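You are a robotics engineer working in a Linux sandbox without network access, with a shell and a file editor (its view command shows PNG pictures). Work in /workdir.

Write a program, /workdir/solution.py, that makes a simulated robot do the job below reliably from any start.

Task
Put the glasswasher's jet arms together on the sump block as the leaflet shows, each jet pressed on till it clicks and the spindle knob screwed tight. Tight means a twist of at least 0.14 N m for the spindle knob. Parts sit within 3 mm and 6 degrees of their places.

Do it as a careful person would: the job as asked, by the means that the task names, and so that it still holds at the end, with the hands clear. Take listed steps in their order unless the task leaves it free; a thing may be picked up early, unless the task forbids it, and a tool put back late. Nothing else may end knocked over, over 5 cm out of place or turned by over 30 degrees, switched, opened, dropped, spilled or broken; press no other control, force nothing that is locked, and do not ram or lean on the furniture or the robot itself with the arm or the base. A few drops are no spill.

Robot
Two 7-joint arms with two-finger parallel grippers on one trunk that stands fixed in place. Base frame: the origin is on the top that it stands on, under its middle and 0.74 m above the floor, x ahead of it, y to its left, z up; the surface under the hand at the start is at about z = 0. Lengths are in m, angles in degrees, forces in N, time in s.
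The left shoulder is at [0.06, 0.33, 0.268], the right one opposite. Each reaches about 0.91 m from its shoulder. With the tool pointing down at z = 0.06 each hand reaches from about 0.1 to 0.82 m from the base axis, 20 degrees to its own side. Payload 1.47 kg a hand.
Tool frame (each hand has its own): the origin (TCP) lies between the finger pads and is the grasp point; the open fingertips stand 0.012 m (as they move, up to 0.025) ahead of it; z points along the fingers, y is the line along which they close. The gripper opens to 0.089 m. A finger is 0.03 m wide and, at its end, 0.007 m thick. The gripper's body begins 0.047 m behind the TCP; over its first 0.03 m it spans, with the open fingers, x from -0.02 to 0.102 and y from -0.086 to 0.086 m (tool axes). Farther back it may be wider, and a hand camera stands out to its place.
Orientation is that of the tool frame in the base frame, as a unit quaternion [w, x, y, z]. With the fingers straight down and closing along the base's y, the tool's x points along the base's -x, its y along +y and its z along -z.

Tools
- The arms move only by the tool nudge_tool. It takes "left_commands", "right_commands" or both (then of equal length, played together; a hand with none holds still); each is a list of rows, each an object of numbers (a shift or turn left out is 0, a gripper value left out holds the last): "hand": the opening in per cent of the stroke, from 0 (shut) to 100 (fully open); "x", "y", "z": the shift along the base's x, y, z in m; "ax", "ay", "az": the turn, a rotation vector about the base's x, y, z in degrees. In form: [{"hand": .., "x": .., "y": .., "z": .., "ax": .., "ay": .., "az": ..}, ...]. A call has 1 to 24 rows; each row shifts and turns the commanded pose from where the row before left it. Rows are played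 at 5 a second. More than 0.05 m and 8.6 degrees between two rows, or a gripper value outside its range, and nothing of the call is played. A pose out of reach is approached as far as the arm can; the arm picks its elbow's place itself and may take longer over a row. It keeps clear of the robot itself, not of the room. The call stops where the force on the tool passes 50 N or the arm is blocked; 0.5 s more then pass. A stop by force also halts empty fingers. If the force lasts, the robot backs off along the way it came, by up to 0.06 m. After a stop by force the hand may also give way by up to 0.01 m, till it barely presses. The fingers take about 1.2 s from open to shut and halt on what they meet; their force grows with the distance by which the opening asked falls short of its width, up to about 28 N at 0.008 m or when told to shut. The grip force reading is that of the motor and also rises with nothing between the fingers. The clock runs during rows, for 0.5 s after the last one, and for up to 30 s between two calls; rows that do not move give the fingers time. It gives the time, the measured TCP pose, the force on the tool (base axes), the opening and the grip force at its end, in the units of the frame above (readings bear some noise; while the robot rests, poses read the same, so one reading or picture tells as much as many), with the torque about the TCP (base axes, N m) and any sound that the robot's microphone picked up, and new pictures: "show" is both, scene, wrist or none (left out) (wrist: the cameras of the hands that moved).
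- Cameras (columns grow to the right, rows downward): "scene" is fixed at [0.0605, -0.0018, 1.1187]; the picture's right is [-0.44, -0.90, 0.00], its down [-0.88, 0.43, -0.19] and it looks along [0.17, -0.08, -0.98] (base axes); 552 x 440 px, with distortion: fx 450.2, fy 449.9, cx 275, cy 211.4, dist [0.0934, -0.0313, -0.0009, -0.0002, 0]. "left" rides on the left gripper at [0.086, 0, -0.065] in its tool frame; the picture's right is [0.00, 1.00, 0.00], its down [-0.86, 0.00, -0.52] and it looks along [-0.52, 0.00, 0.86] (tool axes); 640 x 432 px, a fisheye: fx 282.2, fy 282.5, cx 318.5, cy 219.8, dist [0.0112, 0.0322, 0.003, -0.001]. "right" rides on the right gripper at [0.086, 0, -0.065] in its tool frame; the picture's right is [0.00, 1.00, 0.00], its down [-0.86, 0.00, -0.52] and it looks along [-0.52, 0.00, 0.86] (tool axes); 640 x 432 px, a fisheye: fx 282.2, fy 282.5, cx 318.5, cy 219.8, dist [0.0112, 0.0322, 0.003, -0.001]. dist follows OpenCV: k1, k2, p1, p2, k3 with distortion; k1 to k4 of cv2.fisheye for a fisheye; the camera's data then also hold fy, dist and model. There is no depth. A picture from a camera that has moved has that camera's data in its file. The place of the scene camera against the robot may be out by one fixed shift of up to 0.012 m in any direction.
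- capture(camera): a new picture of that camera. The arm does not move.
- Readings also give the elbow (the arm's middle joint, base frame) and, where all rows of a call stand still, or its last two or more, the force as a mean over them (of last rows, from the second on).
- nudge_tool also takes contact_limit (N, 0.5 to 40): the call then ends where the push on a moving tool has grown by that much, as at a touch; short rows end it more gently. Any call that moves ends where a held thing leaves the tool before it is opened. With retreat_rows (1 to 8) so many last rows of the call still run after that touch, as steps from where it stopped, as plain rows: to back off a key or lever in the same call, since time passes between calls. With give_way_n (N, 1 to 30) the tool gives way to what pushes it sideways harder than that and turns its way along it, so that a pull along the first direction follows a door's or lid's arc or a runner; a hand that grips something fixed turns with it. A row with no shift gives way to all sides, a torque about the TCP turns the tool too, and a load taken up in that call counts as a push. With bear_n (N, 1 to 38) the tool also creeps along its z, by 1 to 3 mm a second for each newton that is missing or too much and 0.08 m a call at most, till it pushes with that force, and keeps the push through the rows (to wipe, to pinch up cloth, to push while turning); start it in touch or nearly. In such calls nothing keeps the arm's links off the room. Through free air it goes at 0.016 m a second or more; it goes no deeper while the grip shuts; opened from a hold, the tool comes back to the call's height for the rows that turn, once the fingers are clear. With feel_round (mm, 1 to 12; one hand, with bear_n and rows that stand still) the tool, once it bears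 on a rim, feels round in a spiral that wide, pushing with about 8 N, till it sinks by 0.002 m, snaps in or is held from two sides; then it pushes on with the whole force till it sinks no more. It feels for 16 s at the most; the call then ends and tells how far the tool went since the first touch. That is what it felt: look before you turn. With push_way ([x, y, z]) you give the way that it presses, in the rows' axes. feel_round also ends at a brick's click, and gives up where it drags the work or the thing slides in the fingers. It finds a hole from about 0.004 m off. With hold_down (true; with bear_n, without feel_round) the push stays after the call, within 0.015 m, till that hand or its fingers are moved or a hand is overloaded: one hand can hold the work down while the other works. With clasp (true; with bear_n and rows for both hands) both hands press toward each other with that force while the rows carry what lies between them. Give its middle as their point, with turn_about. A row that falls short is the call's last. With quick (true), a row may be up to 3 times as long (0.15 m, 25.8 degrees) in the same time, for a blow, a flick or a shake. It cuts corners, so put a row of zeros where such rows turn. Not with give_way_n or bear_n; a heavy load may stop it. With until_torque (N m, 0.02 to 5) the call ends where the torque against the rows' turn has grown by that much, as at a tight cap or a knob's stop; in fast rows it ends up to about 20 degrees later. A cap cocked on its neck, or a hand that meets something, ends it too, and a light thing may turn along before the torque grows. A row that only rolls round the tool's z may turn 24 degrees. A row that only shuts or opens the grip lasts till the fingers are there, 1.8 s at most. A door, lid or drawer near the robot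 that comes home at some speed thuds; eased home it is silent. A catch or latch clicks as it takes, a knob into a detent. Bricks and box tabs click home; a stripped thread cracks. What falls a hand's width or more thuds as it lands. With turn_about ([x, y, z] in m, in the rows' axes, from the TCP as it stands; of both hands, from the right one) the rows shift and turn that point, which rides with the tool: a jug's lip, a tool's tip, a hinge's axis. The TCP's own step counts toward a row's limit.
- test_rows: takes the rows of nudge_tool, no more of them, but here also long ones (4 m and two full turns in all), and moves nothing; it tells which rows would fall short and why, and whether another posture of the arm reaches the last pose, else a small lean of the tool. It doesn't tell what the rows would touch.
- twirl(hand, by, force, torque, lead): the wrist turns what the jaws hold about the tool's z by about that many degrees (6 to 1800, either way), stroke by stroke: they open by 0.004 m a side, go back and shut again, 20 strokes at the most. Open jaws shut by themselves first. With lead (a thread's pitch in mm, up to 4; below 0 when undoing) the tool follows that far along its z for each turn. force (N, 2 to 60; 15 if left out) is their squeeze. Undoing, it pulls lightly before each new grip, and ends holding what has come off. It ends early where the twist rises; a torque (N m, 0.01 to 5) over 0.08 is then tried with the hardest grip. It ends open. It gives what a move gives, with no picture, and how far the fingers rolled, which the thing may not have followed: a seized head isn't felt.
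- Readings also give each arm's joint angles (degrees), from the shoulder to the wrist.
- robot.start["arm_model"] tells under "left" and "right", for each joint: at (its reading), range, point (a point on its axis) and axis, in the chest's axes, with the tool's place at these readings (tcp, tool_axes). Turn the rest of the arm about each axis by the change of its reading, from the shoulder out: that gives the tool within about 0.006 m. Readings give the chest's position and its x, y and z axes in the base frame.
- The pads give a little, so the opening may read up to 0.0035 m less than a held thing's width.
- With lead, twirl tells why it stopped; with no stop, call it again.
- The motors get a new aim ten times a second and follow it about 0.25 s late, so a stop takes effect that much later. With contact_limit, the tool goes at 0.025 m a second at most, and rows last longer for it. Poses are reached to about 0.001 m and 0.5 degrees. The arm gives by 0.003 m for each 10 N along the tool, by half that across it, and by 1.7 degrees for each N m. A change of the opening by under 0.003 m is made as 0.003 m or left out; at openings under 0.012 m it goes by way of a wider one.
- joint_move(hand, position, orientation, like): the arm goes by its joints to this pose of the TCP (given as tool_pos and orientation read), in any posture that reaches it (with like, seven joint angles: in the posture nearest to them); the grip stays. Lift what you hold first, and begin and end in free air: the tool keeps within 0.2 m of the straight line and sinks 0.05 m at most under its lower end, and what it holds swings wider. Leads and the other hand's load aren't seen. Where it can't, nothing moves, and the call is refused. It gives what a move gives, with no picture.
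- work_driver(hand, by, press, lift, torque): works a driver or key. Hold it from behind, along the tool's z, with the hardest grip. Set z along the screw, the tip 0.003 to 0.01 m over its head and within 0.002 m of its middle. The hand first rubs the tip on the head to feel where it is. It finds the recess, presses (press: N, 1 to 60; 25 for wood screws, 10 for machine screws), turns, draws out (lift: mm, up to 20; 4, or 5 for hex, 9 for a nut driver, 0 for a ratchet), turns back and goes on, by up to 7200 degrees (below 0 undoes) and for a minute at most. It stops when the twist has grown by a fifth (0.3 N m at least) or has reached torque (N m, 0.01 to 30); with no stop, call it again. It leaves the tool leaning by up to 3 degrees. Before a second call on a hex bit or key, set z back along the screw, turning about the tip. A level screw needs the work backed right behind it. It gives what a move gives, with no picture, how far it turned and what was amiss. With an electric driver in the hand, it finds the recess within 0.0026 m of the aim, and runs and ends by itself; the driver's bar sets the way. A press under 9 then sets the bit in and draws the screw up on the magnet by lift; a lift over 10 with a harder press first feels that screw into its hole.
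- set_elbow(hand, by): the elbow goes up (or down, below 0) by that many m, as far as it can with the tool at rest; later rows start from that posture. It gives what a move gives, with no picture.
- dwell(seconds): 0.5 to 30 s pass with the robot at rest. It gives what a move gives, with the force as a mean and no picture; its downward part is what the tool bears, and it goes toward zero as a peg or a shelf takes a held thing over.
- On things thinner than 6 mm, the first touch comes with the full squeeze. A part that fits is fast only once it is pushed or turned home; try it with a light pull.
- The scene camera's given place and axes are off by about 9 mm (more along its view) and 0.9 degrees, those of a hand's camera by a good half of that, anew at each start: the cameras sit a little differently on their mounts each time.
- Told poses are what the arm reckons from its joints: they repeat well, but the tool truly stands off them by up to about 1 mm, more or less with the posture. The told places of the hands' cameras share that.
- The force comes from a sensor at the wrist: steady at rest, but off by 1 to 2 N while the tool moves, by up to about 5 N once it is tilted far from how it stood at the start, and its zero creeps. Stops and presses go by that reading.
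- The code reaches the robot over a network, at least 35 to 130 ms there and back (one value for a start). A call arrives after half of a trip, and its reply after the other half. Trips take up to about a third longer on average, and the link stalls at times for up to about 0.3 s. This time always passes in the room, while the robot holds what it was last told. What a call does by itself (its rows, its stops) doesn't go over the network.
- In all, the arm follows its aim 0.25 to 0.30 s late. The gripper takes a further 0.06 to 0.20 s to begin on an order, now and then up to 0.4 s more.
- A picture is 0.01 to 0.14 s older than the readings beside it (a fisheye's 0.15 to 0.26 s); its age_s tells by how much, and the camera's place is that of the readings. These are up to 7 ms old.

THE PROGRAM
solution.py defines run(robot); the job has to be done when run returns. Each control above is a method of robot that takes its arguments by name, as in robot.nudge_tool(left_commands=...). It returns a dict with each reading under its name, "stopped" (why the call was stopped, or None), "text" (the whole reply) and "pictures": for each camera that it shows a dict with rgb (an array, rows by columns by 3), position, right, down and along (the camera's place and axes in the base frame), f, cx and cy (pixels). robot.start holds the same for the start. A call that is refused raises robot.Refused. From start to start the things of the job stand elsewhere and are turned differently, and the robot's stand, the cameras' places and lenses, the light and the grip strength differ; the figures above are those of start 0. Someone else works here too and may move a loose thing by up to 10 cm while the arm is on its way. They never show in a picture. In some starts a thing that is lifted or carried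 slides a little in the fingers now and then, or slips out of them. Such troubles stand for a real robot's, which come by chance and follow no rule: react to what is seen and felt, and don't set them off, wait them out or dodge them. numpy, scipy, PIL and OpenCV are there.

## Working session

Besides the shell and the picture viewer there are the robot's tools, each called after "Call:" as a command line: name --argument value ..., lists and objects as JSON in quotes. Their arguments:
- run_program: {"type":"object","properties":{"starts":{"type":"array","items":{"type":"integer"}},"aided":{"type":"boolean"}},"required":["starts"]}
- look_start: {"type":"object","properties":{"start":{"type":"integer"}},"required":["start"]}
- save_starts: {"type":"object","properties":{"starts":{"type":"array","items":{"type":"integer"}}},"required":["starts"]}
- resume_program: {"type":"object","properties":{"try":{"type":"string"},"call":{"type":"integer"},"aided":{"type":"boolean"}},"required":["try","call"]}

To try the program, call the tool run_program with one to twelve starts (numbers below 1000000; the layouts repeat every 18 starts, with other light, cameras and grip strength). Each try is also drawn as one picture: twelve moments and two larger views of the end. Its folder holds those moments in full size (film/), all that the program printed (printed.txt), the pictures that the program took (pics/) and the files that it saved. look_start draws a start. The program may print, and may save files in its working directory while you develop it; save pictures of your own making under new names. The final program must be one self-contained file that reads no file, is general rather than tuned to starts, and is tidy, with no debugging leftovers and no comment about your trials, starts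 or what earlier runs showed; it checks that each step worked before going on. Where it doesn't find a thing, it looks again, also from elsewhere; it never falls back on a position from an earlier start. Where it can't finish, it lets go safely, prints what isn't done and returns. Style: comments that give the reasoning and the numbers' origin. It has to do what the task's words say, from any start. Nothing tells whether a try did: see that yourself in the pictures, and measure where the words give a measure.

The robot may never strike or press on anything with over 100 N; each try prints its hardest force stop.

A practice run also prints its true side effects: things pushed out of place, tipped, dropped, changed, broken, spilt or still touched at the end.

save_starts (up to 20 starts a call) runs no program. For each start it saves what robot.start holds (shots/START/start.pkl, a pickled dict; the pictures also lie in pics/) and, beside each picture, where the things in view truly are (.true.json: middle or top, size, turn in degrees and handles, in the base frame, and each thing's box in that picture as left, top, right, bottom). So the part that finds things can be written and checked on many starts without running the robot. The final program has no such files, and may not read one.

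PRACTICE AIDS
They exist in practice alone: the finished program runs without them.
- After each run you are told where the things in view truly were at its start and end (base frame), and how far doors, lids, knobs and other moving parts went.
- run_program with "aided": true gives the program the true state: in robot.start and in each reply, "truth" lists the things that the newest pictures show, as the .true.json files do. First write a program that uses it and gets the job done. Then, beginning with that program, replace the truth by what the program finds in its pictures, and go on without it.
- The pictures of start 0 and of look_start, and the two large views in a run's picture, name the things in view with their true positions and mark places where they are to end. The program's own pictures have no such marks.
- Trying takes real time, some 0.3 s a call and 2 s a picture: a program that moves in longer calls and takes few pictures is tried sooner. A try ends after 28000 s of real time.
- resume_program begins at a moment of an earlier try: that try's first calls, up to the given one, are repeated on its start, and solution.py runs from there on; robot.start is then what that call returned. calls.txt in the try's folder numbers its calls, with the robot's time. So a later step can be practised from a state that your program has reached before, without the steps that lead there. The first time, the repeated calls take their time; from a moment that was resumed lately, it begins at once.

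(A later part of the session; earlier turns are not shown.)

```bash
cd /workdir && cat src/f_find.py src/g_hand.py
```

```text
# ------------------------------------------------------------------------------ finding things

# Plans of the bench cover what the hands can reach, in cells of 3 mm.
CELL = 0.003
PLAN = np.moveaxis(np.mgrid[-0.06:0.84:CELL, -0.99:0.90:CELL], 0, -1)


def plan_of(views, z, colours):
    """The named colours on the level z as seen from above, nearer cameras counting for more."""
    points = np.dstack([PLAN, np.full(PLAN.shape[:2], z)])
    sums, total = np.zeros((len(colours),) + PLAN.shape[:2], np.float32), 1e-6
    for view in views:
        pixels = view.project(points)
        weight = (view.sample(pixels, view.open_pixels()) * view.in_frame(pixels)
                  * (view.pos[2] / np.linalg.norm(points - view.pos, axis=-1)) ** 4)
        total = total + weight
        for layer, colour in zip(sums, colours):
            layer += weight * view.sample(pixels, colour_maps(view)[colour])
    return sums / total


def best_match(layers, pattern, radius, yaws):
    """Lays a pattern on a plan at every place and yaw; gives the best place, yaw and score.

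    `pattern(x, y)` lists (layer, region, weight); the score is the weighted mean of the regions.
    """
    cells = int(radius / CELL)
    x, y = np.mgrid[-cells:cells + 1, -cells:cells + 1] * CELL
    best = (None, None, -1.0)
    for yaw in yaws:
        c, s = heading(yaw)[:2]
        score = sum(weight * cv2.filter2D(layers[layer], -1, (region / region.sum()).astype(np.float32),
                                          borderType=cv2.BORDER_CONSTANT)
                    for layer, region, weight in pattern(c * x + s * y, c * y - s * x))
        cell = np.unravel_index(score.argmax(), score.shape)
        if score[cell] > best[2]:
            best = (vec(PLAN[cell], 0), yaw, float(score[cell]))
    return best


def closest(views, pos, count):
    return sorted(views, key=lambda view: not view.sees(pos[None])[0] or apart(view.pos, pos))[:count]


def fit_block(views, block, span):
    search = ((0, span, 0.002), (1, span, 0.002), (5, 3, 1)) if span else ()
    return fit_thing(closest(views, block.pos, 4), block, (0.003, 0.003, 0, 0, 0, 2), search)


def find_block(views):
    def pattern(x, y):
        out = np.maximum(np.abs(x) - BLOCK_HALF[0], np.abs(y) - BLOCK_HALF[1])
        return [(0, (out < 0) & (out > -0.02), 0.5), (1, (out > 0.004) & (out < 0.025), 0.5)]

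    pos, yaw, score = best_match(plan_of(views, BLOCK_TOP, ("grey", "bench")), pattern, 0.16,
                                 range(0, 180, 3))
    if score < 0.6:
        return None
    # Only its two unlike wells tell the block's ends apart.
    fits = [fit_block(views, standing("block", pos, yaw + half_turn), 0.006) for half_turn in (0, 180)]
    return max(fits, key=lambda fit: fit[1])[0]


def find_leaflet(views):
    """Its front foot: a pale strip with bench before it and on both sides."""
    def pattern(x, y):
        beside = np.abs(y) - LEAFLET_WIDTH / 2
        strip = (x > 0) & (x < 0.03)
        return [(0, strip & (beside < 0), 0.35), (1, (x < 0) & (x > -0.03) & (beside < 0), 0.35),
                (1, strip & (beside > 0) & (beside < 0.03), 0.3)]

    pos, yaw, score = best_match(plan_of(views, 0.002, ("grey", "bench")), pattern, 0.25,
                                 np.arange(-30, 31, 1.5))
    return standing("leaflet", pos, yaw) if score > 0.6 else None


def find_bench(views):
    """The bench top's far end and its two sides, where walls may stand."""
    top = plan_of(views, 0.0, ("bench",))[0] > 0.5
    rows = np.flatnonzero(top.sum(1) * CELL > 0.15)
    columns = np.flatnonzero(top.sum(0) * CELL > 0.15)
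    return PLAN[rows[-1], 0, 0], PLAN[0, columns[0], 1], PLAN[0, columns[-1], 1]


def find_jet_arm(views, kind):
    def pattern(x, y):
        beside = np.abs(y) - np.interp(np.abs(x), (0, kind.reach), kind.half_widths)
        beyond = np.abs(x) - kind.reach
        return [(0, (beside < -0.002) & (beyond < 0), 0.4),
                (1, (beside > 0.003) & (beside < 0.012) & (beyond < 0), 0.3),
                (2, (beside < -0.002) & (beyond > 0) & (beyond < CAP_LENGTH), 0.3)]

    layers = plan_of(views, kind.height - 0.002, ("grey", "bench", kind.colour))
    pos, yaw, score = best_match(layers, pattern, 0.15, range(0, 180, 2))
    if score < 0.62:
        return None
    return fit_thing(closest(views, pos, 3), standing(kind, pos, yaw), (0.003, 0.003, 0, 0, 0, 2),
                     ((0, 0.004, 0.002), (1, 0.004, 0.002), (5, 2, 1)))[0]


def coloured_rims(kind):
    """Points round the stretch of a part that has its colour: of the filter, only the collar."""
    profile = kind.profile[2:] if kind is FILTER else kind.profile
    return join(*(arc(radius / 1000, z / 1000, count=16)[:, 0] for radius, z in profile))


def likeness(view, thing):
    """How well a patch of the part's colour fills just the part's outline; None if out of sight."""
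    rims = thing.carry(coloured_rims(thing.kind))
    if view.sees(rims).mean() < 0.9:
        return None
    pixels = view.project(rims)
    pad = 4 + int(0.006 * view.lens["f"] / np.linalg.norm(thing.pos - view.pos))
    corner = np.maximum(pixels.min(0).astype(int) - pad - 1, 0)
    end = pixels.max(0).astype(int) + pad + 2
    window = np.s_[corner[1]:end[1], corner[0]:end[0]]
    colour, bench = (colour_maps(view)[name][window] for name in (thing.kind.colour, "bench"))

    def filled(outline):
        mask = np.zeros(colour.shape, np.uint8)
        corners = cv2.convexHull(np.round((outline - corner) * 16).astype(np.int32))
        return cv2.fillConvexPoly(mask, corners, 1, cv2.LINE_8, 4)

    inside = filled(pixels)
    away = cv2.distanceTransform(1 - inside, cv2.DIST_L2, 3)
    around = (away > 1.5) & (away <= pad)
    inside = cv2.erode(inside, np.ones((2, 2), np.uint8))
    if thing.kind in (RING, FILTER):
        inside &= 1 - filled(view.project(thing.carry(arc(thing.kind.bore, thing.kind.height)[:, 0])))
    if not inside.any() or not around.any():
        return None
    # The bench around it tells a real part from its drawing in the leaflet.
    return (colour[inside > 0].mean() * max(1 - 2.5 * colour[around].mean(), 0)
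            * ramp(bench[around].mean(), 0.0, 0.35))


def poses_in(view, kind, tilts):
    """How parts of this kind would rest if the patches of their colour were such parts."""
    mask = (colour_maps(view)[kind.colour] * view.open_pixels() > 0.5).astype(np.uint8)
    _, _, boxes, middles = cv2.connectedComponentsWithStats(mask)
    poses = [resting(kind, (0, 0), yaw, tilt) for tilt in tilts
             for yaw in (range(0, 360, 20) if tilt % 180 else (0,))]
    for part, (box, pixel) in product(poses, zip(boxes[1:], middles[1:])):
        way, middle = view.ray(pixel), part.carry(coloured_rims(kind)).mean(0)
        if way[2] < -0.3:
            distance = (middle[2] - view.pos[2]) / way[2]
            size = max(box[2:4]) * distance / view.lens["f"]
            if 1.2 * kind.radius < size < 1.5 * math.hypot(2 * kind.radius, kind.height):
                yield Thing(kind, part.pos + (view.pos + distance * way - middle) * (1, 1, 0), part.rot)


def find_round(views, kind, tilts, taken):
    """Parts of this kind on the bench with their scores, the best first, clear of `taken` things."""
    rated = []
    for part in (part for view in views for part in poses_in(view, kind, tilts)):
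        if any(covers(other, part.middle) for other in taken):
            continue
        scores = [score for view in views if apart(view.pos, part.pos) < 1.8 * view.pos[2]
                  and (score := likeness(view, part)) is not None]
        if scores:
            # Other things hide a part from some sides, so the better half of the views decides.
            rated.append((np.mean(sorted(scores)[len(scores) // 2:]), part))
    found = []
    for score, part in sorted(rated, key=lambda pair: -pair[0]):
        if score > 0.4 and all(apart(part.middle, other.middle) > 1.7 * kind.radius for _, other in found):
            found.append((score, part))
    return found


def find_again(view, part):
    """A loose part as a close look shows it, or None if it is not there."""
    turns = 0 if isinstance(part.kind, Round) else 2
    seen, worth = fit_thing([view], part, (0.003, 0.003, 0, 0, 0, turns), ((0, 0.009, 0.001), (1, 0.009, 0.001)))
    return seen if worth > 0.4 else None


def find_crescent(view, arm, x):
    """Shifts an arm along itself till a nipple's side, which is always in shade, is where it shows."""
    radius, foot = arm.kind.nipple_radius, vec(x, 0, arm.kind.height)
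    facing = bearing(arm.local(view.pos) - foot)
    side = join(*(arc(radius, z, facing - 50, 100, 7) for z in np.linspace(0.001, 0.0045, 4)))
    beside = join(arc(radius + 0.0012, 0, facing - 90, 180, 14),
                  arc(radius - 0.0012, NIPPLE_HEIGHT, facing - 70, 140, 10))
    shifts = np.arange(-0.004, 0.0041, 0.00025)[:, None] * vec(1, 0, 0)
    dark, light = (np.log(view.sample(view.project(arm.carry(foot + shifts[:, None] + edges[:, 0])))
                          + 10).mean((1, 2)) for edges in (side, beside))
    best = (light - dark).argmax()
    # The side is about 0.3 darker; a tenth of that may be no more than grain.
    return Thing(arm.kind, arm.carry(shifts[best]), arm.rot) if light[best] - dark[best] > 0.1 else arm


def covers(thing, pos):
    """Whether a place on the bench is taken up by that thing."""
    x, y, _ = thing.local(pos)
    if isinstance(thing.kind, Round):
        return apart(thing.middle, pos) < thing.kind.radius + apart(thing.middle, thing.pos) + 0.005
    if isinstance(thing.kind, JetArm):
        return abs(x) < thing.kind.reach + CAP_LENGTH + 0.008 and abs(y) < thing.kind.radius
    if thing.kind == "leaflet":
        return x > 0 and abs(y) < LEAFLET_WIDTH / 2 + 0.005
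    return abs(x) < BLOCK_HALF[0] + 0.01 and abs(y) < BLOCK_HALF[1] + 0.01


# ------------------------------------------------------------------------------------- hands

class Kinematics:
    """One arm's joints, from the model that the robot gives at the start."""

    def __init__(self, start, side):
        model = start["arm_model"][side]
        axes, origin = np.array(start["chest axes"], float).T, np.array(start["chest position"])
        self.at = np.radians(model["at"])
        # Near the end of the wrist's roll, or with the wrist straight, the arm swings its elbow.
        limits = np.array(model["range"]) + np.outer([4, 4, 4, 3, 4, 4, 18], (1, -1))
        limits[[2, 4]], limits[5, 0] = ((-30, 30), (-100, 100)), 15
        self.low, self.high = np.radians(limits).T
        self.points = np.array(model["point"]) @ axes.T + origin
        self.axes = unit(np.array(model["axis"]) @ axes.T)
        self.tcp = axes @ model["tcp"] + origin
        self.tool = Rotation.from_matrix(axes @ np.array(model["tool_axes"]).T).as_matrix()
        self.shoulder = self.points[1]

    def forward(self, joints):
        """The tool's place and axes, and each joint's point and axis."""
        rot, shift, points, axes = np.eye(3), np.zeros(3), [], []
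        turns = Rotation.from_rotvec(self.axes * (joints - self.at)[:, None]).as_matrix()
        for point, axis, turned in zip(self.points, self.axes, turns):
            points.append(rot @ point + shift)
            axes.append(rot @ axis)
            rot = rot @ turned
            shift = points[-1] - rot @ point
        return rot @ self.tcp + shift, rot @ self.tool, np.array(points), np.array(axes)

    def drift(self, joints):
        """How far the tool is pushed sideways for each mm that a push from below lifts it.

        It is the joints that give. Taken as equal springs they overstate the drift by about half.
        """
        tcp, _, points, axes = self.forward(joints)
        slopes = np.cross(axes, tcp - points)
        give = slopes.T @ slopes[:, 2]
        return 0.65 * vec(give[:2], 0) / give[2]

    def solve(self, pos, rot):
        """Joint angles for a pose, with the elbow above the arm as its own control likes it."""
        joints = np.radians([0.0, -20, 0, 130, 0, 65, 0])
        swing = bearing(pos - self.shoulder) - bearing(self.forward(joints)[0] - self.shoulder)
        joints[0] = math.radians(wrap(swing)) * np.sign(self.axes[0, 2])
        _, tool, _, axes = self.forward(joints)
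        joints[6] = np.clip(Rotation.from_matrix(rot @ tool.T).as_rotvec() @ axes[6], -3, 3)
        ease = vec(1, 1, 0.3, 1, 1, 1, 1)       # the third joint is the one that swings the elbow
        for _ in range(30):
            tcp, tool, points, axes = self.forward(joints)
            miss = np.r_[pos - tcp, 0.2 * Rotation.from_matrix(rot @ tool.T).as_rotvec()]
            if np.linalg.norm(miss) < 2e-4:
                return joints if (joints > self.low).all() and (joints < self.high).all() else None
            slopes = np.vstack([np.cross(axes, tcp - points).T, 0.2 * axes.T]) * ease
            step = ease * (slopes.T @ np.linalg.solve(slopes @ slopes.T + 1e-4 * np.eye(6), miss))
            joints = joints + step * min(1, 0.3 / np.abs(step).max())
        return None


class Hand:
    """An arm with its gripper and camera."""

    def __init__(self, robot, side):
        self.robot, self.side = robot, side
        self.arm = Kinematics(robot.start, side)
        self.mount = np.zeros(6)
        self.load = None        # what it holds, as a Thing in the tool frame
        self.lean = 0           # the lean with which it took that
        self.heard = ""
        self.note(robot.start)
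        self.aim = self.pos, self.rot       # the commanded pose, to which rows are added

    def note(self, reply):
        self.reply = reply
        self.pos = np.array(reply[self.side + "_tool_pos"])
        w, x, y, z = reply[self.side + "_orientation"]
        self.rot = Rotation.from_quat([x, y, z, w]).as_matrix()
        self.width = reply[self.side + "_width"]
        self.force = np.array(reply[self.side + "_contact_force"])
        self.joints = np.radians(reply[self.side + "_joint angles"])
        self.heard += str(reply.get("heard", ""))
        return reply

    def check_grip(self):
        # The pads give, so a held thing reads up to 3.5 mm narrower than it is.
        if self.load and self.width < 2 * self.load.kind.radius - 0.005:
            name, self.load = self.load.kind.name, None
            raise Trouble(f"the {name} is no longer between the fingers")

    def play(self, rows, **options):
        """Plays rows; tells whether they ran to their end."""
        for first in range(0, len(rows), 24):
            commands = {self.side + "_commands": rows[first:first + 24]}
            reply = self.note(self.robot.nudge_tool(**commands, **options))
            stopped = reply["stopped"] or "out of reach" in reply["text"]
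            if stopped or "bear_n" in options:
                self.aim = self.pos, self.rot
            self.check_grip()
            if stopped:
                return False
        return True

    def rows(self, *poses, step=0.04):
        """Rows in straight lines through the poses, within the limits of 0.05 m and 8.6 degrees."""
        rows, here = [], self.aim
        for pos, rot in poses:
            shift = pos - here[0]
            spin = Rotation.from_matrix(rot @ here[1].T).as_rotvec(degrees=True)
            count = math.ceil(max(np.linalg.norm(shift) / step, np.linalg.norm(spin) / 8, 1e-6))
            rows += [dict(zip(("x", "y", "z", "ax", "ay", "az"),
                              (vec(shift, spin) / count).tolist()))] * count
            here = pos, rot
        return rows

    def reaches(self, *poses):
        """Whether the robot itself would follow straight lines through the poses."""
        rows = self.rows(*poses, step=0.3)[:24]
        return "fall short" not in self.robot.test_rows(**{self.side + "_commands": rows})["text"]

    def try_move(self, pos, rot=None, step=0.04, **options):
        pose = pos, self.aim[1] if rot is None else rot
        rows = self.rows(pose, step=step)
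        self.aim = pose
        return self.play(rows, **options)

    def move(self, pos, rot=None):
        if not self.try_move(pos, rot) and np.linalg.norm(self.pos - pos) > 0.003:
            raise Trouble(f"the {self.side} hand was held up on its way")

    def lower(self, depth, force, step=0.04):
        """Goes straight down by `depth`, or till it meets that force."""
        return self.try_move(self.aim[0] - depth * UP, step=step, contact_limit=force)

    def press_home(self, depth, force):
        """Goes down by up to `depth` and presses till something snaps, or with that force.

        Gives whether it snapped, and how far under its first height it ended.
        """
        self.play([{}])
        top, idle, self.heard = self.pos[2], self.force[2], ""
        self.lower(depth, 3, step=0.0015)
        # Left to itself the arm would drift outward as it gives and drag the work along. So it
        # goes in steps of 3 mm, about 4 N each, and aims as far inward as it is made to drift.
        start, drift = self.aim[0], self.arm.drift(self.joints)
        for push in np.arange(0.003, 0.04, 0.003):
            aim = start - push * UP
            if ("snap" in self.heard or self.force[2] - idle > force or top - self.pos[2] > depth + 0.005
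                    or not self.try_move(aim - drift * (self.pos[2] - aim[2] - 0.001))):
                break
        # The arm is wound up like a spring, and would jump down if the fingers opened now.
        bottom = self.pos[2]
        self.try_move(vec(start[:2], bottom + 0.002))
        return "snap" in self.heard, top - bottom

    def twirl(self, torque, lead):
        """Screws on what it holds for up to a minute; tells whether that torque was reached."""
        reply = self.note(self.robot.twirl(hand=self.side, by=1800, force=20, torque=torque, lead=lead))
        self.aim, self.load = (self.pos, self.rot), None
        return "torque asked" in str(reply["stopped"])

    def set_opening(self, width):
        self.play([{"hand": float(np.clip(100 * width / STROKE, 0, 100))}])

    def swing(self, joints):
        """Goes to a posture by the joints; tells whether it got there."""
        pos, rot = self.arm.forward(joints)[:2]
        x, y, z, w = Rotation.from_matrix(rot).as_quat().tolist()
        try:
            stopped = self.note(self.robot.joint_move(
                hand=self.side, position=pos.tolist(), orientation=[w, x, y, z],
                like=np.degrees(joints).tolist()))["stopped"]
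        except self.robot.Refused:
            return False
        self.aim = (self.pos, self.rot) if stopped else (pos, rot)
        self.check_grip()
        return not stopped

    def look(self):
        # A still row first, since the fisheye's picture is up to 0.26 s old.
        self.play([{}])
        picture = self.robot.capture(camera=self.side)["pictures"][self.side]
        return View(picture, self.pos, self.rot, self.width, self.mount)

    def held(self):
        """Its load in the base frame."""
        return Thing(self.load.kind, self.pos + self.rot @ self.load.pos, self.rot @ self.load.rot)

    def hold(self, thing):
        self.load = thing.seen_from(self.pos, self.rot)
```

```bash
cd /workdir && cat src/h_room.py src/i_scene.py
```

```text
# ---------------------------------------------------------------------------- keeping clear
# What is in the way is kept as balls, rows of (x, y, z, radius); most are bare points.

def balls(points, radius=0.0):
    points = np.reshape(points, (-1, 3))
    return np.c_[points, np.full(len(points), radius)]


def surface(thing):
    """Points on a thing, close enough together that no finger gets between them."""
    kind = thing.kind
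    if isinstance(kind, Round):
        radii, heights = np.array(kind.profile, float).T / 1000
        levels = np.union1d(heights, np.arange(0, kind.height, 0.012))
        edges = join(*(arc(np.interp(z, heights, radii), z, count=24) for z in levels))
    elif isinstance(kind, JetArm):
        tip = vec(kind.reach + CAP_LENGTH, kind.half_widths[1], kind.height)
        edges = join(arm_edges(kind), *(line(tip * (a, -1, 1), tip * (a, 1, 1), 5) for a in (-1, 1)))
    elif kind == "block":
        edges = join(block_edges(), block_edges() * (1.06, 1.11, 0.15), arc(0.021, BOSS_TOP),
                     *(arc(0.006, z, count=8) for z in np.arange(SPINDLE_TOP, BOSS_TOP, -0.01)))
    else:
        half = vec(0, LEAFLET_WIDTH / 2, 0)
        slope = np.linspace(vec(0, 0, 0.004), vec(LEAFLET_DEPTH, 0, LEAFLET_HEIGHT), 40)
        edges = join(*(line(at - half, at + half, 36) for at in slope))
    return balls(thing.carry(edges[:, 0]))


def fixtures(hands, bench):
    """The walls at the bench's edges, the camera mast and the arms' own bases."""
    far, right, left = bench
    corners = [vec(-0.1, right, 0), vec(far, right, 0), vec(far, left, 0), vec(-0.1, left, 0)]
    found = [balls(line(a + z * UP, b + z * UP, int(apart(a, b) / 0.025))[:, 0])
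             for a, b in zip(corners, corners[1:]) for z in np.arange(0.02, 0.7, 0.04)]
    # The mast is 5 cm in radius at its foot. The robot's own control keeps 68 mm from each base.
    found.append(balls(arc(0.05, 0.05, count=60)[:, 0]))
    for pos, radius, height in [(np.zeros(3), 0.035, 0.8)] + [
            (hand.arm.shoulder * (1, 1, 0), 0.066, 0.3) for hand in hands]:
        found.append(balls(pos + np.arange(0, height, 0.015)[:, None] * UP, radius))
    return np.vstack(found)


def load_box(load):
    points = surface(load)[:, :3]
    low, high = points.min(0), points.max(0)
    return [(low[0], high[0], low[1], high[1], high[2])]


def clearance(obstacles, pos, rot, boxes):
    """The least distance between boxes in the tool frame and the obstacles, up to 5 cm."""
    local = (obstacles[:, :3] - pos) @ rot
    # Even at travel height the gripper ends 0.45 m up; what is higher only matters to the arm.
    near = (np.abs(local[:, :2]) < 0.25).all(1) & (obstacles[:, 2] < 0.45)
    x, y, z = local[near].T[:, :, None]
    x0, x1, y0, y1, front = np.transpose(boxes)
    gaps = np.maximum([np.maximum(x0 - x, x - x1), np.maximum(y0 - y, y - y1), z - front], 0)
    return (np.linalg.norm(gaps, axis=0) - obstacles[near, 3:]).min(initial=0.05)


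def links(arm, joints):
    """Balls along an arm from its elbow to its wrist; its tubes and joints are 0.11 m thick."""
    points = arm.forward(joints)[2]
    return balls([np.linspace(points[a], points[b], 6) for a, b in ((3, 5), (5, 6))], 0.055)


def arm_clearance(obstacles, arm, joints):
    own = links(arm, joints)
    underside = (own[:, 2] - own[:, 3]).min()
    # The arm is bound to stand close to its own base, and keeps clear of that by itself.
    high = obstacles[(obstacles[:, 2] + obstacles[:, 3] > underside - 0.05)
                     & (np.hypot(*(obstacles[:, :2] - arm.shoulder[:2]).T) > 0.01)]
    gaps = np.linalg.norm(high[:, None, :3] - own[:, :3], axis=-1) - high[:, 3:] - own[:, 3]
    return gaps.min(initial=underside)


def parking(hand, walls=None):
    """Joints that fold an arm away, as far to its own side as the walls allow, if they are known."""
    for swing in (10,) if walls is None else (65, 50, 35, 20, 10):
        yaw = swing if hand.side == "left" else -swing
        pos, rot = vec(hand.arm.shoulder[:2], 0.33) + 0.27 * heading(yaw), pointing_down(yaw + 180)
        if swing == 10 or clearance(walls, pos, rot, gripper_boxes(STROKE)) > 0.03:
            return hand.arm.solve(pos, rot)


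def resting_arm(arm, joints):
    """An arm as an obstacle to the other one, with its gripper and camera."""
    pos, rot, points, _ = arm.forward(joints)
    gripper = [pos + rot @ vec(x, 0, z) for x, z in ((0, -0.02), (0, -0.1), (0.06, -0.08))]
    # The robot's own control keeps 0.135 m from the line between its shoulder and its elbow.
    return np.vstack([balls(np.linspace(arm.shoulder, points[3], 6), 0.13), links(arm, joints),
                      balls(gripper, 0.075)])


def lowest(pos, rot, boxes):
    """The height of the boxes' lowest corner."""
    x0, x1, y0, y1, front = np.transpose(boxes)
    corners = np.array([(x, y, front) for x in (x0, x1) for y in (y0, y1)])
    return pos[2] + np.einsum("i,cib->cb", rot[2], corners).min()


# A swing by the joints may sink 5 cm; from this height it still clears the spindle with the
# longest load. The lower ones are for the edge of an arm's reach.
TRAVEL_HEIGHTS = (0.29, 0.25, 0.22)


def way_out(rot):
    """How a hand draws back for each metre that it rises: along its own axis, if that is steep."""
    back = -rot[:, 2]
    return vec(back[:2] / max(back[2], 2 * math.hypot(*back[:2])), 1)


@dataclass
class Approach:
    """A way for a hand to come down to a pose in a straight line."""
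    hand: Hand
    pos: np.ndarray
    rot: np.ndarray
    posture: np.ndarray     # the joints at travel height
    opening: float

    def back(self, rise):
        """The place on the way in that lies so much higher."""
        return self.pos + rise * way_out(self.rot)


def posture_over(arm, pos, rot):
    """The joints that hold the tool at travel height, drawn back from a pose."""
    for height in TRAVEL_HEIGHTS:
        joints = arm.solve(pos + (height - pos[2]) * way_out(rot), rot)
        if joints is not None:
            return joints
    return None


def approaches(hand, poses, opening, obstacles, least=0.002):
    """The poses that a hand can come down to with this opening, the best first.

    `poses` are (place, axes, penalty); a penalty of 1 weighs as much as 1 mm less room.
    """
    rated, boxes = [], gripper_boxes(opening)
    for pos, rot, penalty in poses:
        # The wrist is in the middle of its range when the camera looks back at the shoulder.
        roll = abs(wrap(yaw_of(rot) - bearing(hand.arm.shoulder - pos)))
        if roll < 165 and apart(pos, hand.arm.shoulder) < 0.85 and lowest(pos, rot, boxes[10:]) > 0.008:
            room = clearance(obstacles, pos, rot, boxes)
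            if room >= least:
                rated.append((penalty + roll / 60 - 1000 * min(room, 0.012), pos, rot))
    for _, pos, rot in sorted(rated, key=lambda entry: entry[0]):
        joints = hand.arm.solve(pos, rot)
        way = Approach(hand, pos, rot, None if joints is None else posture_over(hand.arm, pos, rot), opening)
        if (way.posture is not None
                and min(arm_clearance(obstacles, hand.arm, at) for at in (joints, way.posture)) > 0.005
                and min(clearance(obstacles, way.back(rise), rot, boxes)
                        for rise in np.arange(0.03, 0.2, 0.03)) >= least):
            yield way


def grip_pose(part, yaw, lean=0.0):
    """Where the tool has to stand to hold a part by its sides."""
    kind, rot, slant = part.kind, pointing_down(yaw, lean), abs(math.sin(math.radians(lean)))
    tips = rot[:, 2] * tip_lead(2 * kind.radius)
    if part.fallen:
        # Its foot has to stand out past the fingers, so that it can be set down on it.
        along = 0.012 + math.sin(math.radians(part.tilt)) * max(0.0045, kind.height - 0.024)
        return vec(part.pos[:2], 0.0015 + 0.0165 * slant) + along * heading(part.yaw) - tips, rot
    # A leaning finger comes down on one corner, so the part is taken nearer to that corner.
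    offset = 0.014 * np.clip(lean / 35, -1, 1)
    return part.pos + (kind.grip + (0.0165 - abs(offset)) * slant) * UP - offset * rot[:, 0] - tips, rot


def landing_pose(load, pos, yaw, lean):
    """Where the tool has to stand for its load to touch the bench with its foot over a place."""
    rot = pointing_down(yaw, lean)
    drop = min(load.pos @ rot[2], (surface(load)[:, :3] @ rot[2]).min(),
               lowest(np.zeros(3), rot, gripper_boxes(2 * load.kind.radius)[:10]) - 0.001)
    return vec((pos - rot @ load.pos)[:2], -drop), rot


def tool_pose(load, pos, yaw, tilt=np.eye(3)):
    """Where the tool has to stand for its load to stand at a place, upright or so tilted."""
    rot = tilt @ turn("z", yaw) @ load.rot.T
    return pos - rot @ load.pos, rot


def under_fingertips(kind, lean):
    """A part as it stands to a hand that presses on its top with shut fingers and this lean."""
    rot = pointing_down(0, lean)
    return standing(kind, (0, 0, 0)).seen_from(kind.height * UP - tip_lead(0) * rot[:, 2], rot)


def load_of(kind, lean):
    """How a part will sit in a hand that takes it with this lean."""
    part = standing(kind, (0, 0, 0))
    return part.seen_from(*grip_pose(part, 0, lean))


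# ----------------------------------------------------------------------- the leaflet's steps

@dataclass(frozen=True, eq=False)
class Step:
    """One part to be fitted, `x` along the thing that takes it and with its foot on `level`."""
    kind: object
    x: float
    level: float
    yaw: float = 0.0        # against the block
    arm: "Step" = None      # for a jet, the step that mounts its arm

    @property
    def entry(self):
        """The height at which its foot first meets what takes it."""
        if self.arm:
            return self.level + NIPPLE_HEIGHT
        return BLOCK_TOP if self.kind in WELLS else SPINDLE_TOP

    @property
    def release(self):
        """The height of its foot when it is let go.

        Below 0.088 the gripper's body would land on the spindle, so from there a part slides down.
        Under a jet, its arm rocks over the rim of the part below, 15 mm from the spindle.
        """
        if self.arm:
            return self.level - (abs(self.x) - 0.015) * math.tan(math.radians(self.arm.kind.play))
        return self.level if self.x else max(self.level, 0.088)


def jet_steps(kind, arm):
    return [Step(kind, side * x, arm.level + arm.kind.height, arm=arm)
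            for x in arm.kind.nipples for side in (1, -1)]


# Each level on the spindle is the one below plus the height of the part on it.
WASH = Step(WASH_ARM, 0, 0.075)
RINSE = Step(RINSE_ARM, 0, 0.117, yaw=90)
STEPS = [Step(PIPE, WELLS[PIPE][0], WELL_FLOOR), Step(FILTER, WELLS[FILTER][0], WELL_FLOOR),
         Step(RING, 0, BOSS_TOP), WASH, *jet_steps(BLUE_JET, WASH), Step(SPACER, 0, 0.095),
         RINSE, *jet_steps(RED_JET, RINSE), Step(RING, 0, 0.131), Step(KNOB, 0, SHOULDER_TOP)]

# A lean lets a hand reach nearer to its shoulder or farther from it. At 33 and -60 degrees its
# body all but touches the bench. Parts are only fitted with a slight one, and the knob with none.
LEANS = (0, 8, -8, 15, -15, 22, -22, 28, 33, -45, -55)
FITTING_LEANS = LEANS[:5]
STEEPEST = -60


def strain(hand, pos, lean=0):
    """How awkward a place is for a hand, which is at its best upright and 0.4 m from its shoulder."""
    reach = np.linalg.norm((pos - hand.arm.shoulder)[..., :2], axis=-1)
    return np.maximum(np.abs(reach - 0.4), 0.1) + abs(lean) / 30


class Scene:
    """What is known of the bench, and the ways in which the hands can work on it."""

    def __init__(self, hands):
        self.hands = hands
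        self.block = self.leaflet = self.fixed = None
        self.parked = {hand: parking(hand) for hand in hands}
        self.loose = []
        self.done = []          # the steps whose parts are on the block
        self.clicked = []       # those of them whose jets have clicked
        self.barred = set()     # (step, hand, lean) that the robot refused
        self.turned = {WASH: 0.0, RINSE: 0.0}       # how far each arm has turned off its place

    def seat(self, step):
        """A step's part as it sits once it is fitted."""
        base = self.seat(step.arm) if step.arm else self.block
        return standing(step.kind, vec(base.carry(vec(step.x, 0, 0))[:2], step.level),
                        base.yaw + step.yaw + self.turned.get(step, 0))

    def tilt(self, step):
        """How a part has to be tilted to go on straight: a jet, like its arm under the push."""
        play = math.copysign(step.arm.kind.play, step.x) if step.arm else 0
        return Rotation.from_rotvec(play * self.seat(step).rot[:, 1], degrees=True).as_matrix()

    def fitted(self, but=None):
        return [self.seat(step) for step in self.done if step is not but]

    def spindle(self):
        return standing(SPINDLE, self.block.pos)

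    def needed(self, kind):
        return kind.count - sum(step.kind is kind for step in self.done)

    def missing(self):
        return [kind for kind in (WASH_ARM, RINSE_ARM) + ROUND_KINDS
                if len(self.parts(kind)) < self.needed(kind)]

    def parts(self, kind):
        return [part for part in self.loose if part.kind is kind]

    def other(self, hand):
        return self.hands[hand is self.hands[0]]

    def obstacles(self, hand, part=None, step=None):
        """All that is in a hand's way, but for that loose part and the part of that step."""
        things = [self.block] + [thing for thing in self.loose if thing is not part]
        idle = self.other(hand)
        return np.vstack([self.fixed, resting_arm(idle.arm, self.parked[idle])]
                         + [surface(thing) for thing in things + self.fitted(step)])

    def find_all(self, views):
        """Takes in a round of pictures; tells whether they show the block and the leaflet."""
        views = [view.past(self.fitted()) for view in views]
        # Close looks and touch have told the block's place better than these pictures can.
        stays = self.block and fit_block(views, self.block, 0)[1] > 0.3
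        block, leaflet = self.block if stays else find_block(views), self.leaflet or find_leaflet(views)
        if not block or not leaflet:
            return False
        self.block, self.leaflet = block, leaflet
        self.fixed = np.vstack([fixtures(self.hands, find_bench(views)), surface(leaflet)])
        self.parked = {hand: parking(hand, self.fixed) for hand in self.hands}
        self.find_loose([view.past([block] + self.fitted()) for view in views])
        return True

    def find_loose(self, views):
        arms = [find_jet_arm(views, kind) for kind in (WASH_ARM, RINSE_ARM) if self.needed(kind)]
        self.loose = [arm for arm in arms if arm]
        taken = [thing for thing in (self.block, self.leaflet, *self.loose) if thing]
        for fallen in (False, True):
            rated = [pair for kind in ROUND_KINDS if kind in self.missing()
                     for pair in find_round(views, kind, kind.tilts if fallen else (0,), taken)]
            # The pipe and the knob are both black, so the best matches of all kinds choose first.
            for _, part in sorted(rated, key=lambda pair: -pair[0]):
                if part.kind in self.missing() and not any(covers(other, part.middle) for other in self.loose):
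                    self.loose.append(part)

    def ways_to_pick(self, part, hand, lean, also=(), turns=(180, 0)):
        """For an arm or a fallen part, `turns` are the hand's possible yaws against its own."""
        obstacles = np.vstack([self.obstacles(hand, part), *also])
        any_yaw = isinstance(part.kind, Round) and not part.fallen
        poses = [(*grip_pose(part, yaw, lean), 0)
                 for yaw in (range(0, 360, 10) if any_yaw else np.add(part.yaw, turns))]
        # A part is found to within a millimetre, so a tight spot may be entered with 3 mm a side.
        for gap in (0.006, 0.003):
            yield from approaches(hand, poses, 2 * (part.kind.radius + gap), obstacles)

    # A plan is a part, the ways to pick it, and the lean at which to set it down again, if at all.

    def plans_to_right(self, part):
        """A fallen part is taken with its top toward the camera and set down with the camera high.

        That turns it by up to 75 degrees, and from there it rocks onto its foot by itself. One that
        has fallen beyond its side is first laid on its side.
        """
        by = part.tilt - 90 if part.tilt > 100 else 90
        # The raised corner of a leaning finger has to stay under the part's axis.
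        for lean, hand in product((15, 8) if part.kind.radius > 0.01 else (8, 0), self.hands):
            yield part, self.ways_to_pick(part, hand, lean, turns=(180,)), max(lean - by, STEEPEST)

    def plans_to_shift(self, part):
        for lean in LEANS[:3] if part.fallen else LEANS:
            for hand in sorted(self.hands, key=lambda hand: strain(hand, part.pos)):
                yield part, self.ways_to_pick(part, hand, lean), lean

    def plans_to_fetch(self, step, holds):
        """Taking a part so that it can be fitted comes first, then what would make that possible."""
        parts, seat = self.parts(step.kind), self.seat(step)
        choices = [(part, hand, lean) for part in parts if not part.fallen for hand, lean in holds]
        choices.sort(key=lambda choice: strain(choice[1], choice[0].pos, choice[2]) + strain(choice[1], seat.pos))
        return chain(((choice[0], self.ways_to_pick(*choice), None) for choice in choices),
                     *(self.plans_to_right(part) for part in parts if part.fallen),
                     *map(self.plans_to_shift, parts))

    def ways_to_seat(self, step, hand, load):
        seat = self.seat(step)
        foot, poses = vec(seat.pos[:2], step.release), []
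        for turned in (0, 180) if isinstance(step.kind, JetArm) else range(0, 360, 10):
            # A jet is best held with the fingers on either side of its arm, away from the others.
            penalty = abs(wrap(turned, 180)) / 10 if step.arm else 0
            poses.append((*tool_pose(load, foot, seat.yaw + turned, self.tilt(step)), penalty))
        return approaches(hand, poses, 2 * step.kind.radius + 0.011,
                          self.obstacles(hand, step=step.arm))

    def holds_for(self, step):
        """The hands and leans with which a step's part could be fitted."""
        for leans in ([0],) if step.kind is KNOB else (FITTING_LEANS, LEANS[:7]):
            holds = [(hand, lean) for lean in leans for hand in self.hands
                     if (step, hand, lean) not in self.barred
                     and any(self.ways_to_seat(step, hand, load_of(step.kind, lean)))]
            if holds:
                break
        return holds

    def ways_to_tamp(self, step):
        """Ways down onto a jet's top. Flat fingertips keep it straight, so lean counts the most."""
        hands = sorted(self.hands, key=lambda hand: strain(hand, self.seat(step).pos))
        for lean, hand in product(LEANS[:7], hands):
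            yield from self.ways_to_seat(step, hand, under_fingertips(step.kind, lean))

    def ways_to_straddle(self, step):
        """Ways down with a finger on either side of a mounted arm's end, where it ought to be."""
        kind, hub, yaw = step.kind, self.seat(step).pos, self.block.yaw + step.yaw
        along = kind.reach - 0.03
        off = along * math.radians(abs(self.turned[step]))
        opening = min(kind.width_at(along) + 2 * (off + 0.01), STROKE)
        ends = [standing(kind, hub + along * heading(way), way) for way in (yaw, yaw + 180)]
        for hand, end, lean in sorted(product(self.hands, ends, FITTING_LEANS),
                                      key=lambda entry: strain(entry[0], entry[1].pos, entry[2])):
            # With the camera facing the hub, the picture shows the whole arm and the block.
            poses = [(*grip_pose(end, end.yaw + 180, lean), 0), (*grip_pose(end, end.yaw, lean), 5)]
            yield from approaches(hand, poses, opening, self.obstacles(hand, step=step))

    def ways_to_set_down(self, hand, lean, holds):
        """Ways to free places where the load can be righted or taken with one of the `holds`."""
        load, kind, obstacles = hand.load, hand.load.kind, self.obstacles(hand)
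        low = obstacles[obstacles[:, 2] < 0.2]
        places = np.mgrid[0.12:0.6:0.03, -0.6:0.6:0.03, 0:1].reshape(3, -1).T
        room = np.array([(np.hypot(*(low[:, :2] - place[:2]).T) - low[:, 3]).min() for place in places])
        # The jet arms will sweep 0.14 m round the spindle; a hand needs 5 cm more to come down.
        room = np.minimum(room, np.linalg.norm(places - self.block.pos, axis=1) - 0.15)
        effort = strain(hand, places) + np.min([strain(taker, places, lean) for taker, lean in holds], 0)
        for index in np.argsort(0.2 * effort - np.minimum(room, 0.08))[:60]:
            place = places[index]
            if room[index] < kind.radius + 0.015 or covers(self.leaflet, place):
                continue
            poses = [(*landing_pose(load, place, yaw, lean), 0) for yaw in range(0, 360, 15)]
            for way in approaches(hand, poses, 2 * kind.radius + 0.011, obstacles, 0.006):
                part = settled(Thing(kind, place, way.rot @ load.rot))
                onward = ((ways for _, ways, _ in self.plans_to_right(part)) if part.fallen
                          else (self.ways_to_pick(part, *hold) for hold in holds))
                if clearance(obstacles, way.pos, way.rot, load_box(load)) > 0.02 and any(map(any, onward)):
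                    yield way
                    break

    def in_the_way(self, step):
        """Loose parts that no hand could come down on once this step's arm is on the spindle."""
        seat = self.seat(step)
        # The arm turns a few degrees as it is worked on, and its jets stand on top of it.
        arm = [surface(standing(step.kind, seat.pos + rise * UP, seat.yaw + turned))
               for turned in (-8, 0, 8) for rise in (0, 0.012)]
        return [part for part in self.loose if part.kind is not step.kind
                and apart(part.pos, seat.pos) < 0.25
                and not any(any(self.ways_to_pick(part, hand, lean, arm))
                            for lean in LEANS[:3] for hand in self.hands)]
```

```bash
cd /workdir && sed -n 1,240p src/j_job.py
```

```text
# ------------------------------------------------------------------------------------- the job

# Where each hand looks from, 0.28 m up: x, y and the way its camera faces. Together they show all
# that the hands can reach. The second round looks past whatever hid a part from the first.
LOOKOUTS = (
    {"left": ((0.35, 0.25, 90), (0.45, 0.10, 0), (0.42, 0.22, 180), (0.30, 0.05, 180), (0.33, 0.05, -90)),
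     "right": ((0.33, -0.45, -90), (0.42, -0.20, 0), (0.33, -0.30, 90), (0.30, -0.15, 180),
               (0.42, -0.42, 180))},
    {"left": ((0.40, 0.35, 135), (0.45, 0.28, 45), (0.20, 0.08, -135), (0.45, 0.00, -135)),
     "right": ((0.42, -0.40, -45), (0.20, -0.55, -135), (0.20, -0.08, 135), (0.45, -0.30, 135))})

ATTEMPTS = 6


class Job:
    def __init__(self, robot):
        self.robot = robot
        self.hands = [Hand(robot, side) for side in ("left", "right")]
        self.scene = Scene(self.hands)

    # -- getting about

    def route(self, hand, posture, obstacles):
        """Postures that lead to this one clear of the obstacles, or None."""
        arm, obstacles = hand.arm, obstacles[obstacles[:, 2] > 0.1]
        boxes = np.vstack([gripper_boxes(hand.width)] + ([load_box(hand.load)] if hand.load else []))

        def room(joints):
            return min(clearance(obstacles, *arm.forward(joints)[:2], boxes),
                       arm_clearance(obstacles, arm, joints))

        def tucked(joints):
            """The same swing and roll, with the hand drawn in and up."""
            inner = arm.solve(vec(arm.shoulder[:2] + (0.27, 0), 0.33), pointing_down(180))
            return np.r_[joints[0], inner[1:6], joints[6]]

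        start, least = hand.joints, min(0.02, room(hand.joints) - 0.002, room(posture) - 0.002)
        if room(posture) < 0.002:
            return None
        for vias in ([], [tucked(start)], [tucked(posture)], [tucked(start), tucked(posture)],
                     [tucked(start), tucked(np.r_[posture[:6], start[6]]), tucked(posture)],
                     [tucked(start), tucked(np.r_[start[:6], posture[6]]), tucked(posture)]):
            legs = list(zip([start] + vias, vias + [posture]))
            if all(room(joints) >= least for a, b in legs for joints in np.linspace(a, b, 14)):
                # A swing has to keep near the straight line, so a long one is made in parts.
                return [joints for a, b in legs
                        for joints in np.linspace(a, b, 2 + int(abs(a[0] - b[0]) / 1.2))[1:]]
        return None

    def swing(self, hand, posture, obstacles):
        if np.abs(hand.joints - posture).max() < 0.02:
            return True
        route = [posture] if obstacles is None else self.route(hand, posture, obstacles)
        return route is not None and all(hand.swing(joints) for joints in route)

    def travel(self, hand, posture):
        """Parks the other arm and goes to a posture at travel height; tells whether it got there."""
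        scene, idle = self.scene, self.scene.other(hand)
        # Before the first look nothing is known, but nothing on the bench is as high as the hands.
        if scene.fixed is None:
            return self.swing(idle, scene.parked[idle], None) and self.swing(hand, posture, None)
        self.swing(idle, scene.parked[idle], scene.obstacles(idle))
        return self.swing(hand, posture, scene.obstacles(hand))

    def go_over(self, ways):
        """Travels to the first of the approaches that the robot accepts, and gives it."""
        refused = []
        for way in ways:
            # What the robot refuses at one pose, it also refuses within 5 cm and 25 degrees of it.
            if any(way.hand is other.hand and apart(way.pos, other.pos) < 0.05
                   and np.trace(way.rot.T @ other.rot) > 2.8 for other in refused):
                continue
            if self.travel(way.hand, way.posture) and way.hand.reaches((way.pos, way.rot)):
                return way
            refused.append(way)
            if len(refused) == 8:
                break
        return None

    def rise(self, hand):
        """Draws a hand back along its own axis to travel height."""
        posture = posture_over(hand.arm, *hand.aim)
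        if hand.pos[2] < TRAVEL_HEIGHTS[-1] - 0.005:
            top = hand.arm.forward(posture)[0] if posture is not None else vec(hand.pos[:2], 0.25)
            hand.try_move(top)

    # -- looking

    def look_round(self, lookouts):
        """Pictures from the lookouts. The first round also calibrates each hand's camera."""
        views, first = [], self.scene.fixed is None
        for hand in self.hands:
            own = []
            for (x, y, yaw), opening in zip(lookouts[hand.side], (1, 0.55, 0.25, 1, 1)):
                posture = hand.arm.solve(vec(x, y, 0.28), pointing_down(yaw))
                if posture is not None and self.travel(hand, posture):
                    hand.set_opening(STROKE * (opening if first else 1))
                    own.append(hand.look())
            if first:
                hand.mount = calibrate(own)
                for view in own:
                    view.set_mount(hand.mount)
            views += own
        return views

    def survey(self):
        """Finds the block and all the loose parts, looking again from elsewhere if need be."""
        scene, views = self.scene, []
        for lookouts in LOOKOUTS:
            views += self.look_round(lookouts)
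            found = scene.find_all(views)
            if found and not scene.missing():
                return
        if not found:
            raise Trouble("the sump block or the leaflet is not to be seen")

    def check_load(self, hand, view):
        """Measures how the load sits between the fingers; gives the picture of what lies beyond."""
        held, axes = hand.held(), turn("z", yaw_of(hand.rot))
        turns = (0, 0, 0) if isinstance(held.kind, Round) else (0, 0.5, 2)
        seen, worth = fit_thing([view], held, (0.002, 0.0004, 0, *turns), axes=axes)
        hand.hold(seen)
        return view.past([seen])

    def measure_block(self, view, edges=edges_of, span=0.006):
        turns = 1 if edges is edges_of else 0
        return fit_thing([view.past(view.screens + self.scene.fitted())], self.scene.block,
                         (0.002, 0.002, 0, 0, 0, turns), span and ((0, span, 0.001), (1, span, 0.001)), edges=edges)

    def measure_arm(self, step, view, swing):
        """Measures how a mounted arm is turned, which it does freely; gives the arm as it stands."""
        scene, seat = self.scene, self.scene.seat(step)
        arm, worth = fit_thing([view.past(view.screens + scene.fitted(step))], seat,
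                               (0.001, 0.002, 0, 0, 0, 3), axes=seat.rot,
                               search=((1, 0.003, 0.001), (5, swing, swing / 12)))
        if worth < 0.3:
            raise Trouble(f"the {step.kind.name} is not where it was")
        scene.turned[step] += wrap(arm.yaw - seat.yaw)
        return arm

    def check_block(self, view):
        """Makes sure from travel height that the block still stands where it stood."""
        if self.measure_block(view, span=0)[1] < 0.2:
            raise Trouble("the block is not where it was")

    # -- taking and leaving

    def pick(self, part, way):
        """Takes a part, unless it turns out to rest otherwise than was thought; tells whether it did."""
        hand, kind = way.hand, part.kind
        hand.set_opening(way.opening)
        # With the fingertips 7 cm up nothing on the bench can touch them, even if it has moved.
        hand.move(way.back(0.07 - (0 if part.fallen else kind.grip)), way.rot)
        seen = find_again(hand.look(), part)
        if not seen:
            raise Trouble(f"the {kind.name} is not where it was")
        same = seen.rot[:, 2] @ part.rot[:, 2] > math.cos(math.radians(15))
        part.pos, part.rot = seen.pos, seen.rot
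        if not same:
            self.rise(hand)
            return False
        yaw = yaw_of(way.rot)
        if part.fallen or isinstance(kind, JetArm):
            yaw += wrap(part.yaw - yaw, 180)
        if not part.fallen:
            part.rot = turn("z", yaw)       # its own x is taken to run along the camera's view
        hand.lean = round(lean_of(way.rot))
        way.pos, way.rot = grip_pose(part, yaw, hand.lean)
        hand.move(way.back(surface(part)[:, 2].max() + 0.005 - (0 if part.fallen else kind.grip)), way.rot)
        if not hand.try_move(way.pos, way.rot, contact_limit=5) and hand.pos[2] > way.pos[2] + 0.002:
            raise Trouble(f"the fingers met something beside the {kind.name}")
        hand.set_opening(0)
        self.scene.loose.remove(part)
        hand.hold(part)
        hand.load.pos[1] = 0        # the jaws centre it
        hand.move(way.back(0.05))
        self.check_load(hand, hand.look())
        self.rise(hand)
        return True

    def let_go(self, hand):
        part, hand.load = hand.held(), None
        hand.set_opening(2 * part.kind.radius + 0.011)
        return part

    def set_down(self, hand, lean, holds):
        """Leaves the load on a free place from which one of the `holds` can take it."""
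        way = self.go_over(self.scene.ways_to_set_down(hand, lean, holds))
        if not way:
            raise Trouble(f"there is no free place for the {hand.load.kind.name}")
        hand.move(way.back(0.015), way.rot)
        hand.move(way.pos + 0.008 * UP)
        hand.lower(0.010, 3, step=0.002)
        self.scene.loose.append(settled(self.let_go(hand)))
        self.rise(hand)

    def follow(self, plans, holds):
        """Follows the first plan that the robot accepts; gives the hand if that keeps the part."""
        for part, ways, landing in plans:
            way = self.go_over(ways)
            if way:
                if self.pick(part, way) and landing is not None:
                    self.set_down(way.hand, landing, holds)
                return way.hand if way.hand.load else None
        raise Trouble("no hand can take the part")

    def fetch(self, step):
        """Takes a part for this step in such a way that it can be fitted; gives the hand."""
        holds = self.scene.holds_for(step)
        if not holds or not self.scene.parts(step.kind):
            raise Trouble(f"no {step.kind.name} is to be seen" if holds else "no hand reaches the seat")
        # A part that has landed upside down has to be turned three times.
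        for _ in range(8):
            hand = self.follow(self.scene.plans_to_fetch(step, holds), holds)
            if hand:
                return hand
        raise Trouble(f"the {step.kind.name} does not come to stand where a hand can take it")

    # -- fitting

    def bring(self, hand, step, pos, yaw=None):
        """Moves the load's foot to a place, tilted as its step needs it."""
        tilt = self.scene.tilt(step)
        yaw = bearing(tilt.T @ hand.held().rot[:, 0]) if yaw is None else yaw
        hand.move(*tool_pose(hand.load, pos, yaw, tilt))

    def sink(self, hand, level):
        """Lowers the load till its foot is on `level`, feeling for the way where it catches."""
        start = hand.pos
        for _ in range(4):
            hand.lower(hand.held().pos[2] - level + 0.001, 4)
            if hand.held().pos[2] > level + 0.003:
                hand.play([{}] * 3, bear_n=10, feel_round=3, push_way=[0, 0, -1])
            # The hole is never that far from where it was seen: the load has slipped off instead.
            if apart(hand.pos, start) > 0.006:
                break
            if hand.held().pos[2] < level + 0.003:
                return
        raise Trouble(f"the {hand.load.kind.name} does not go in")
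```

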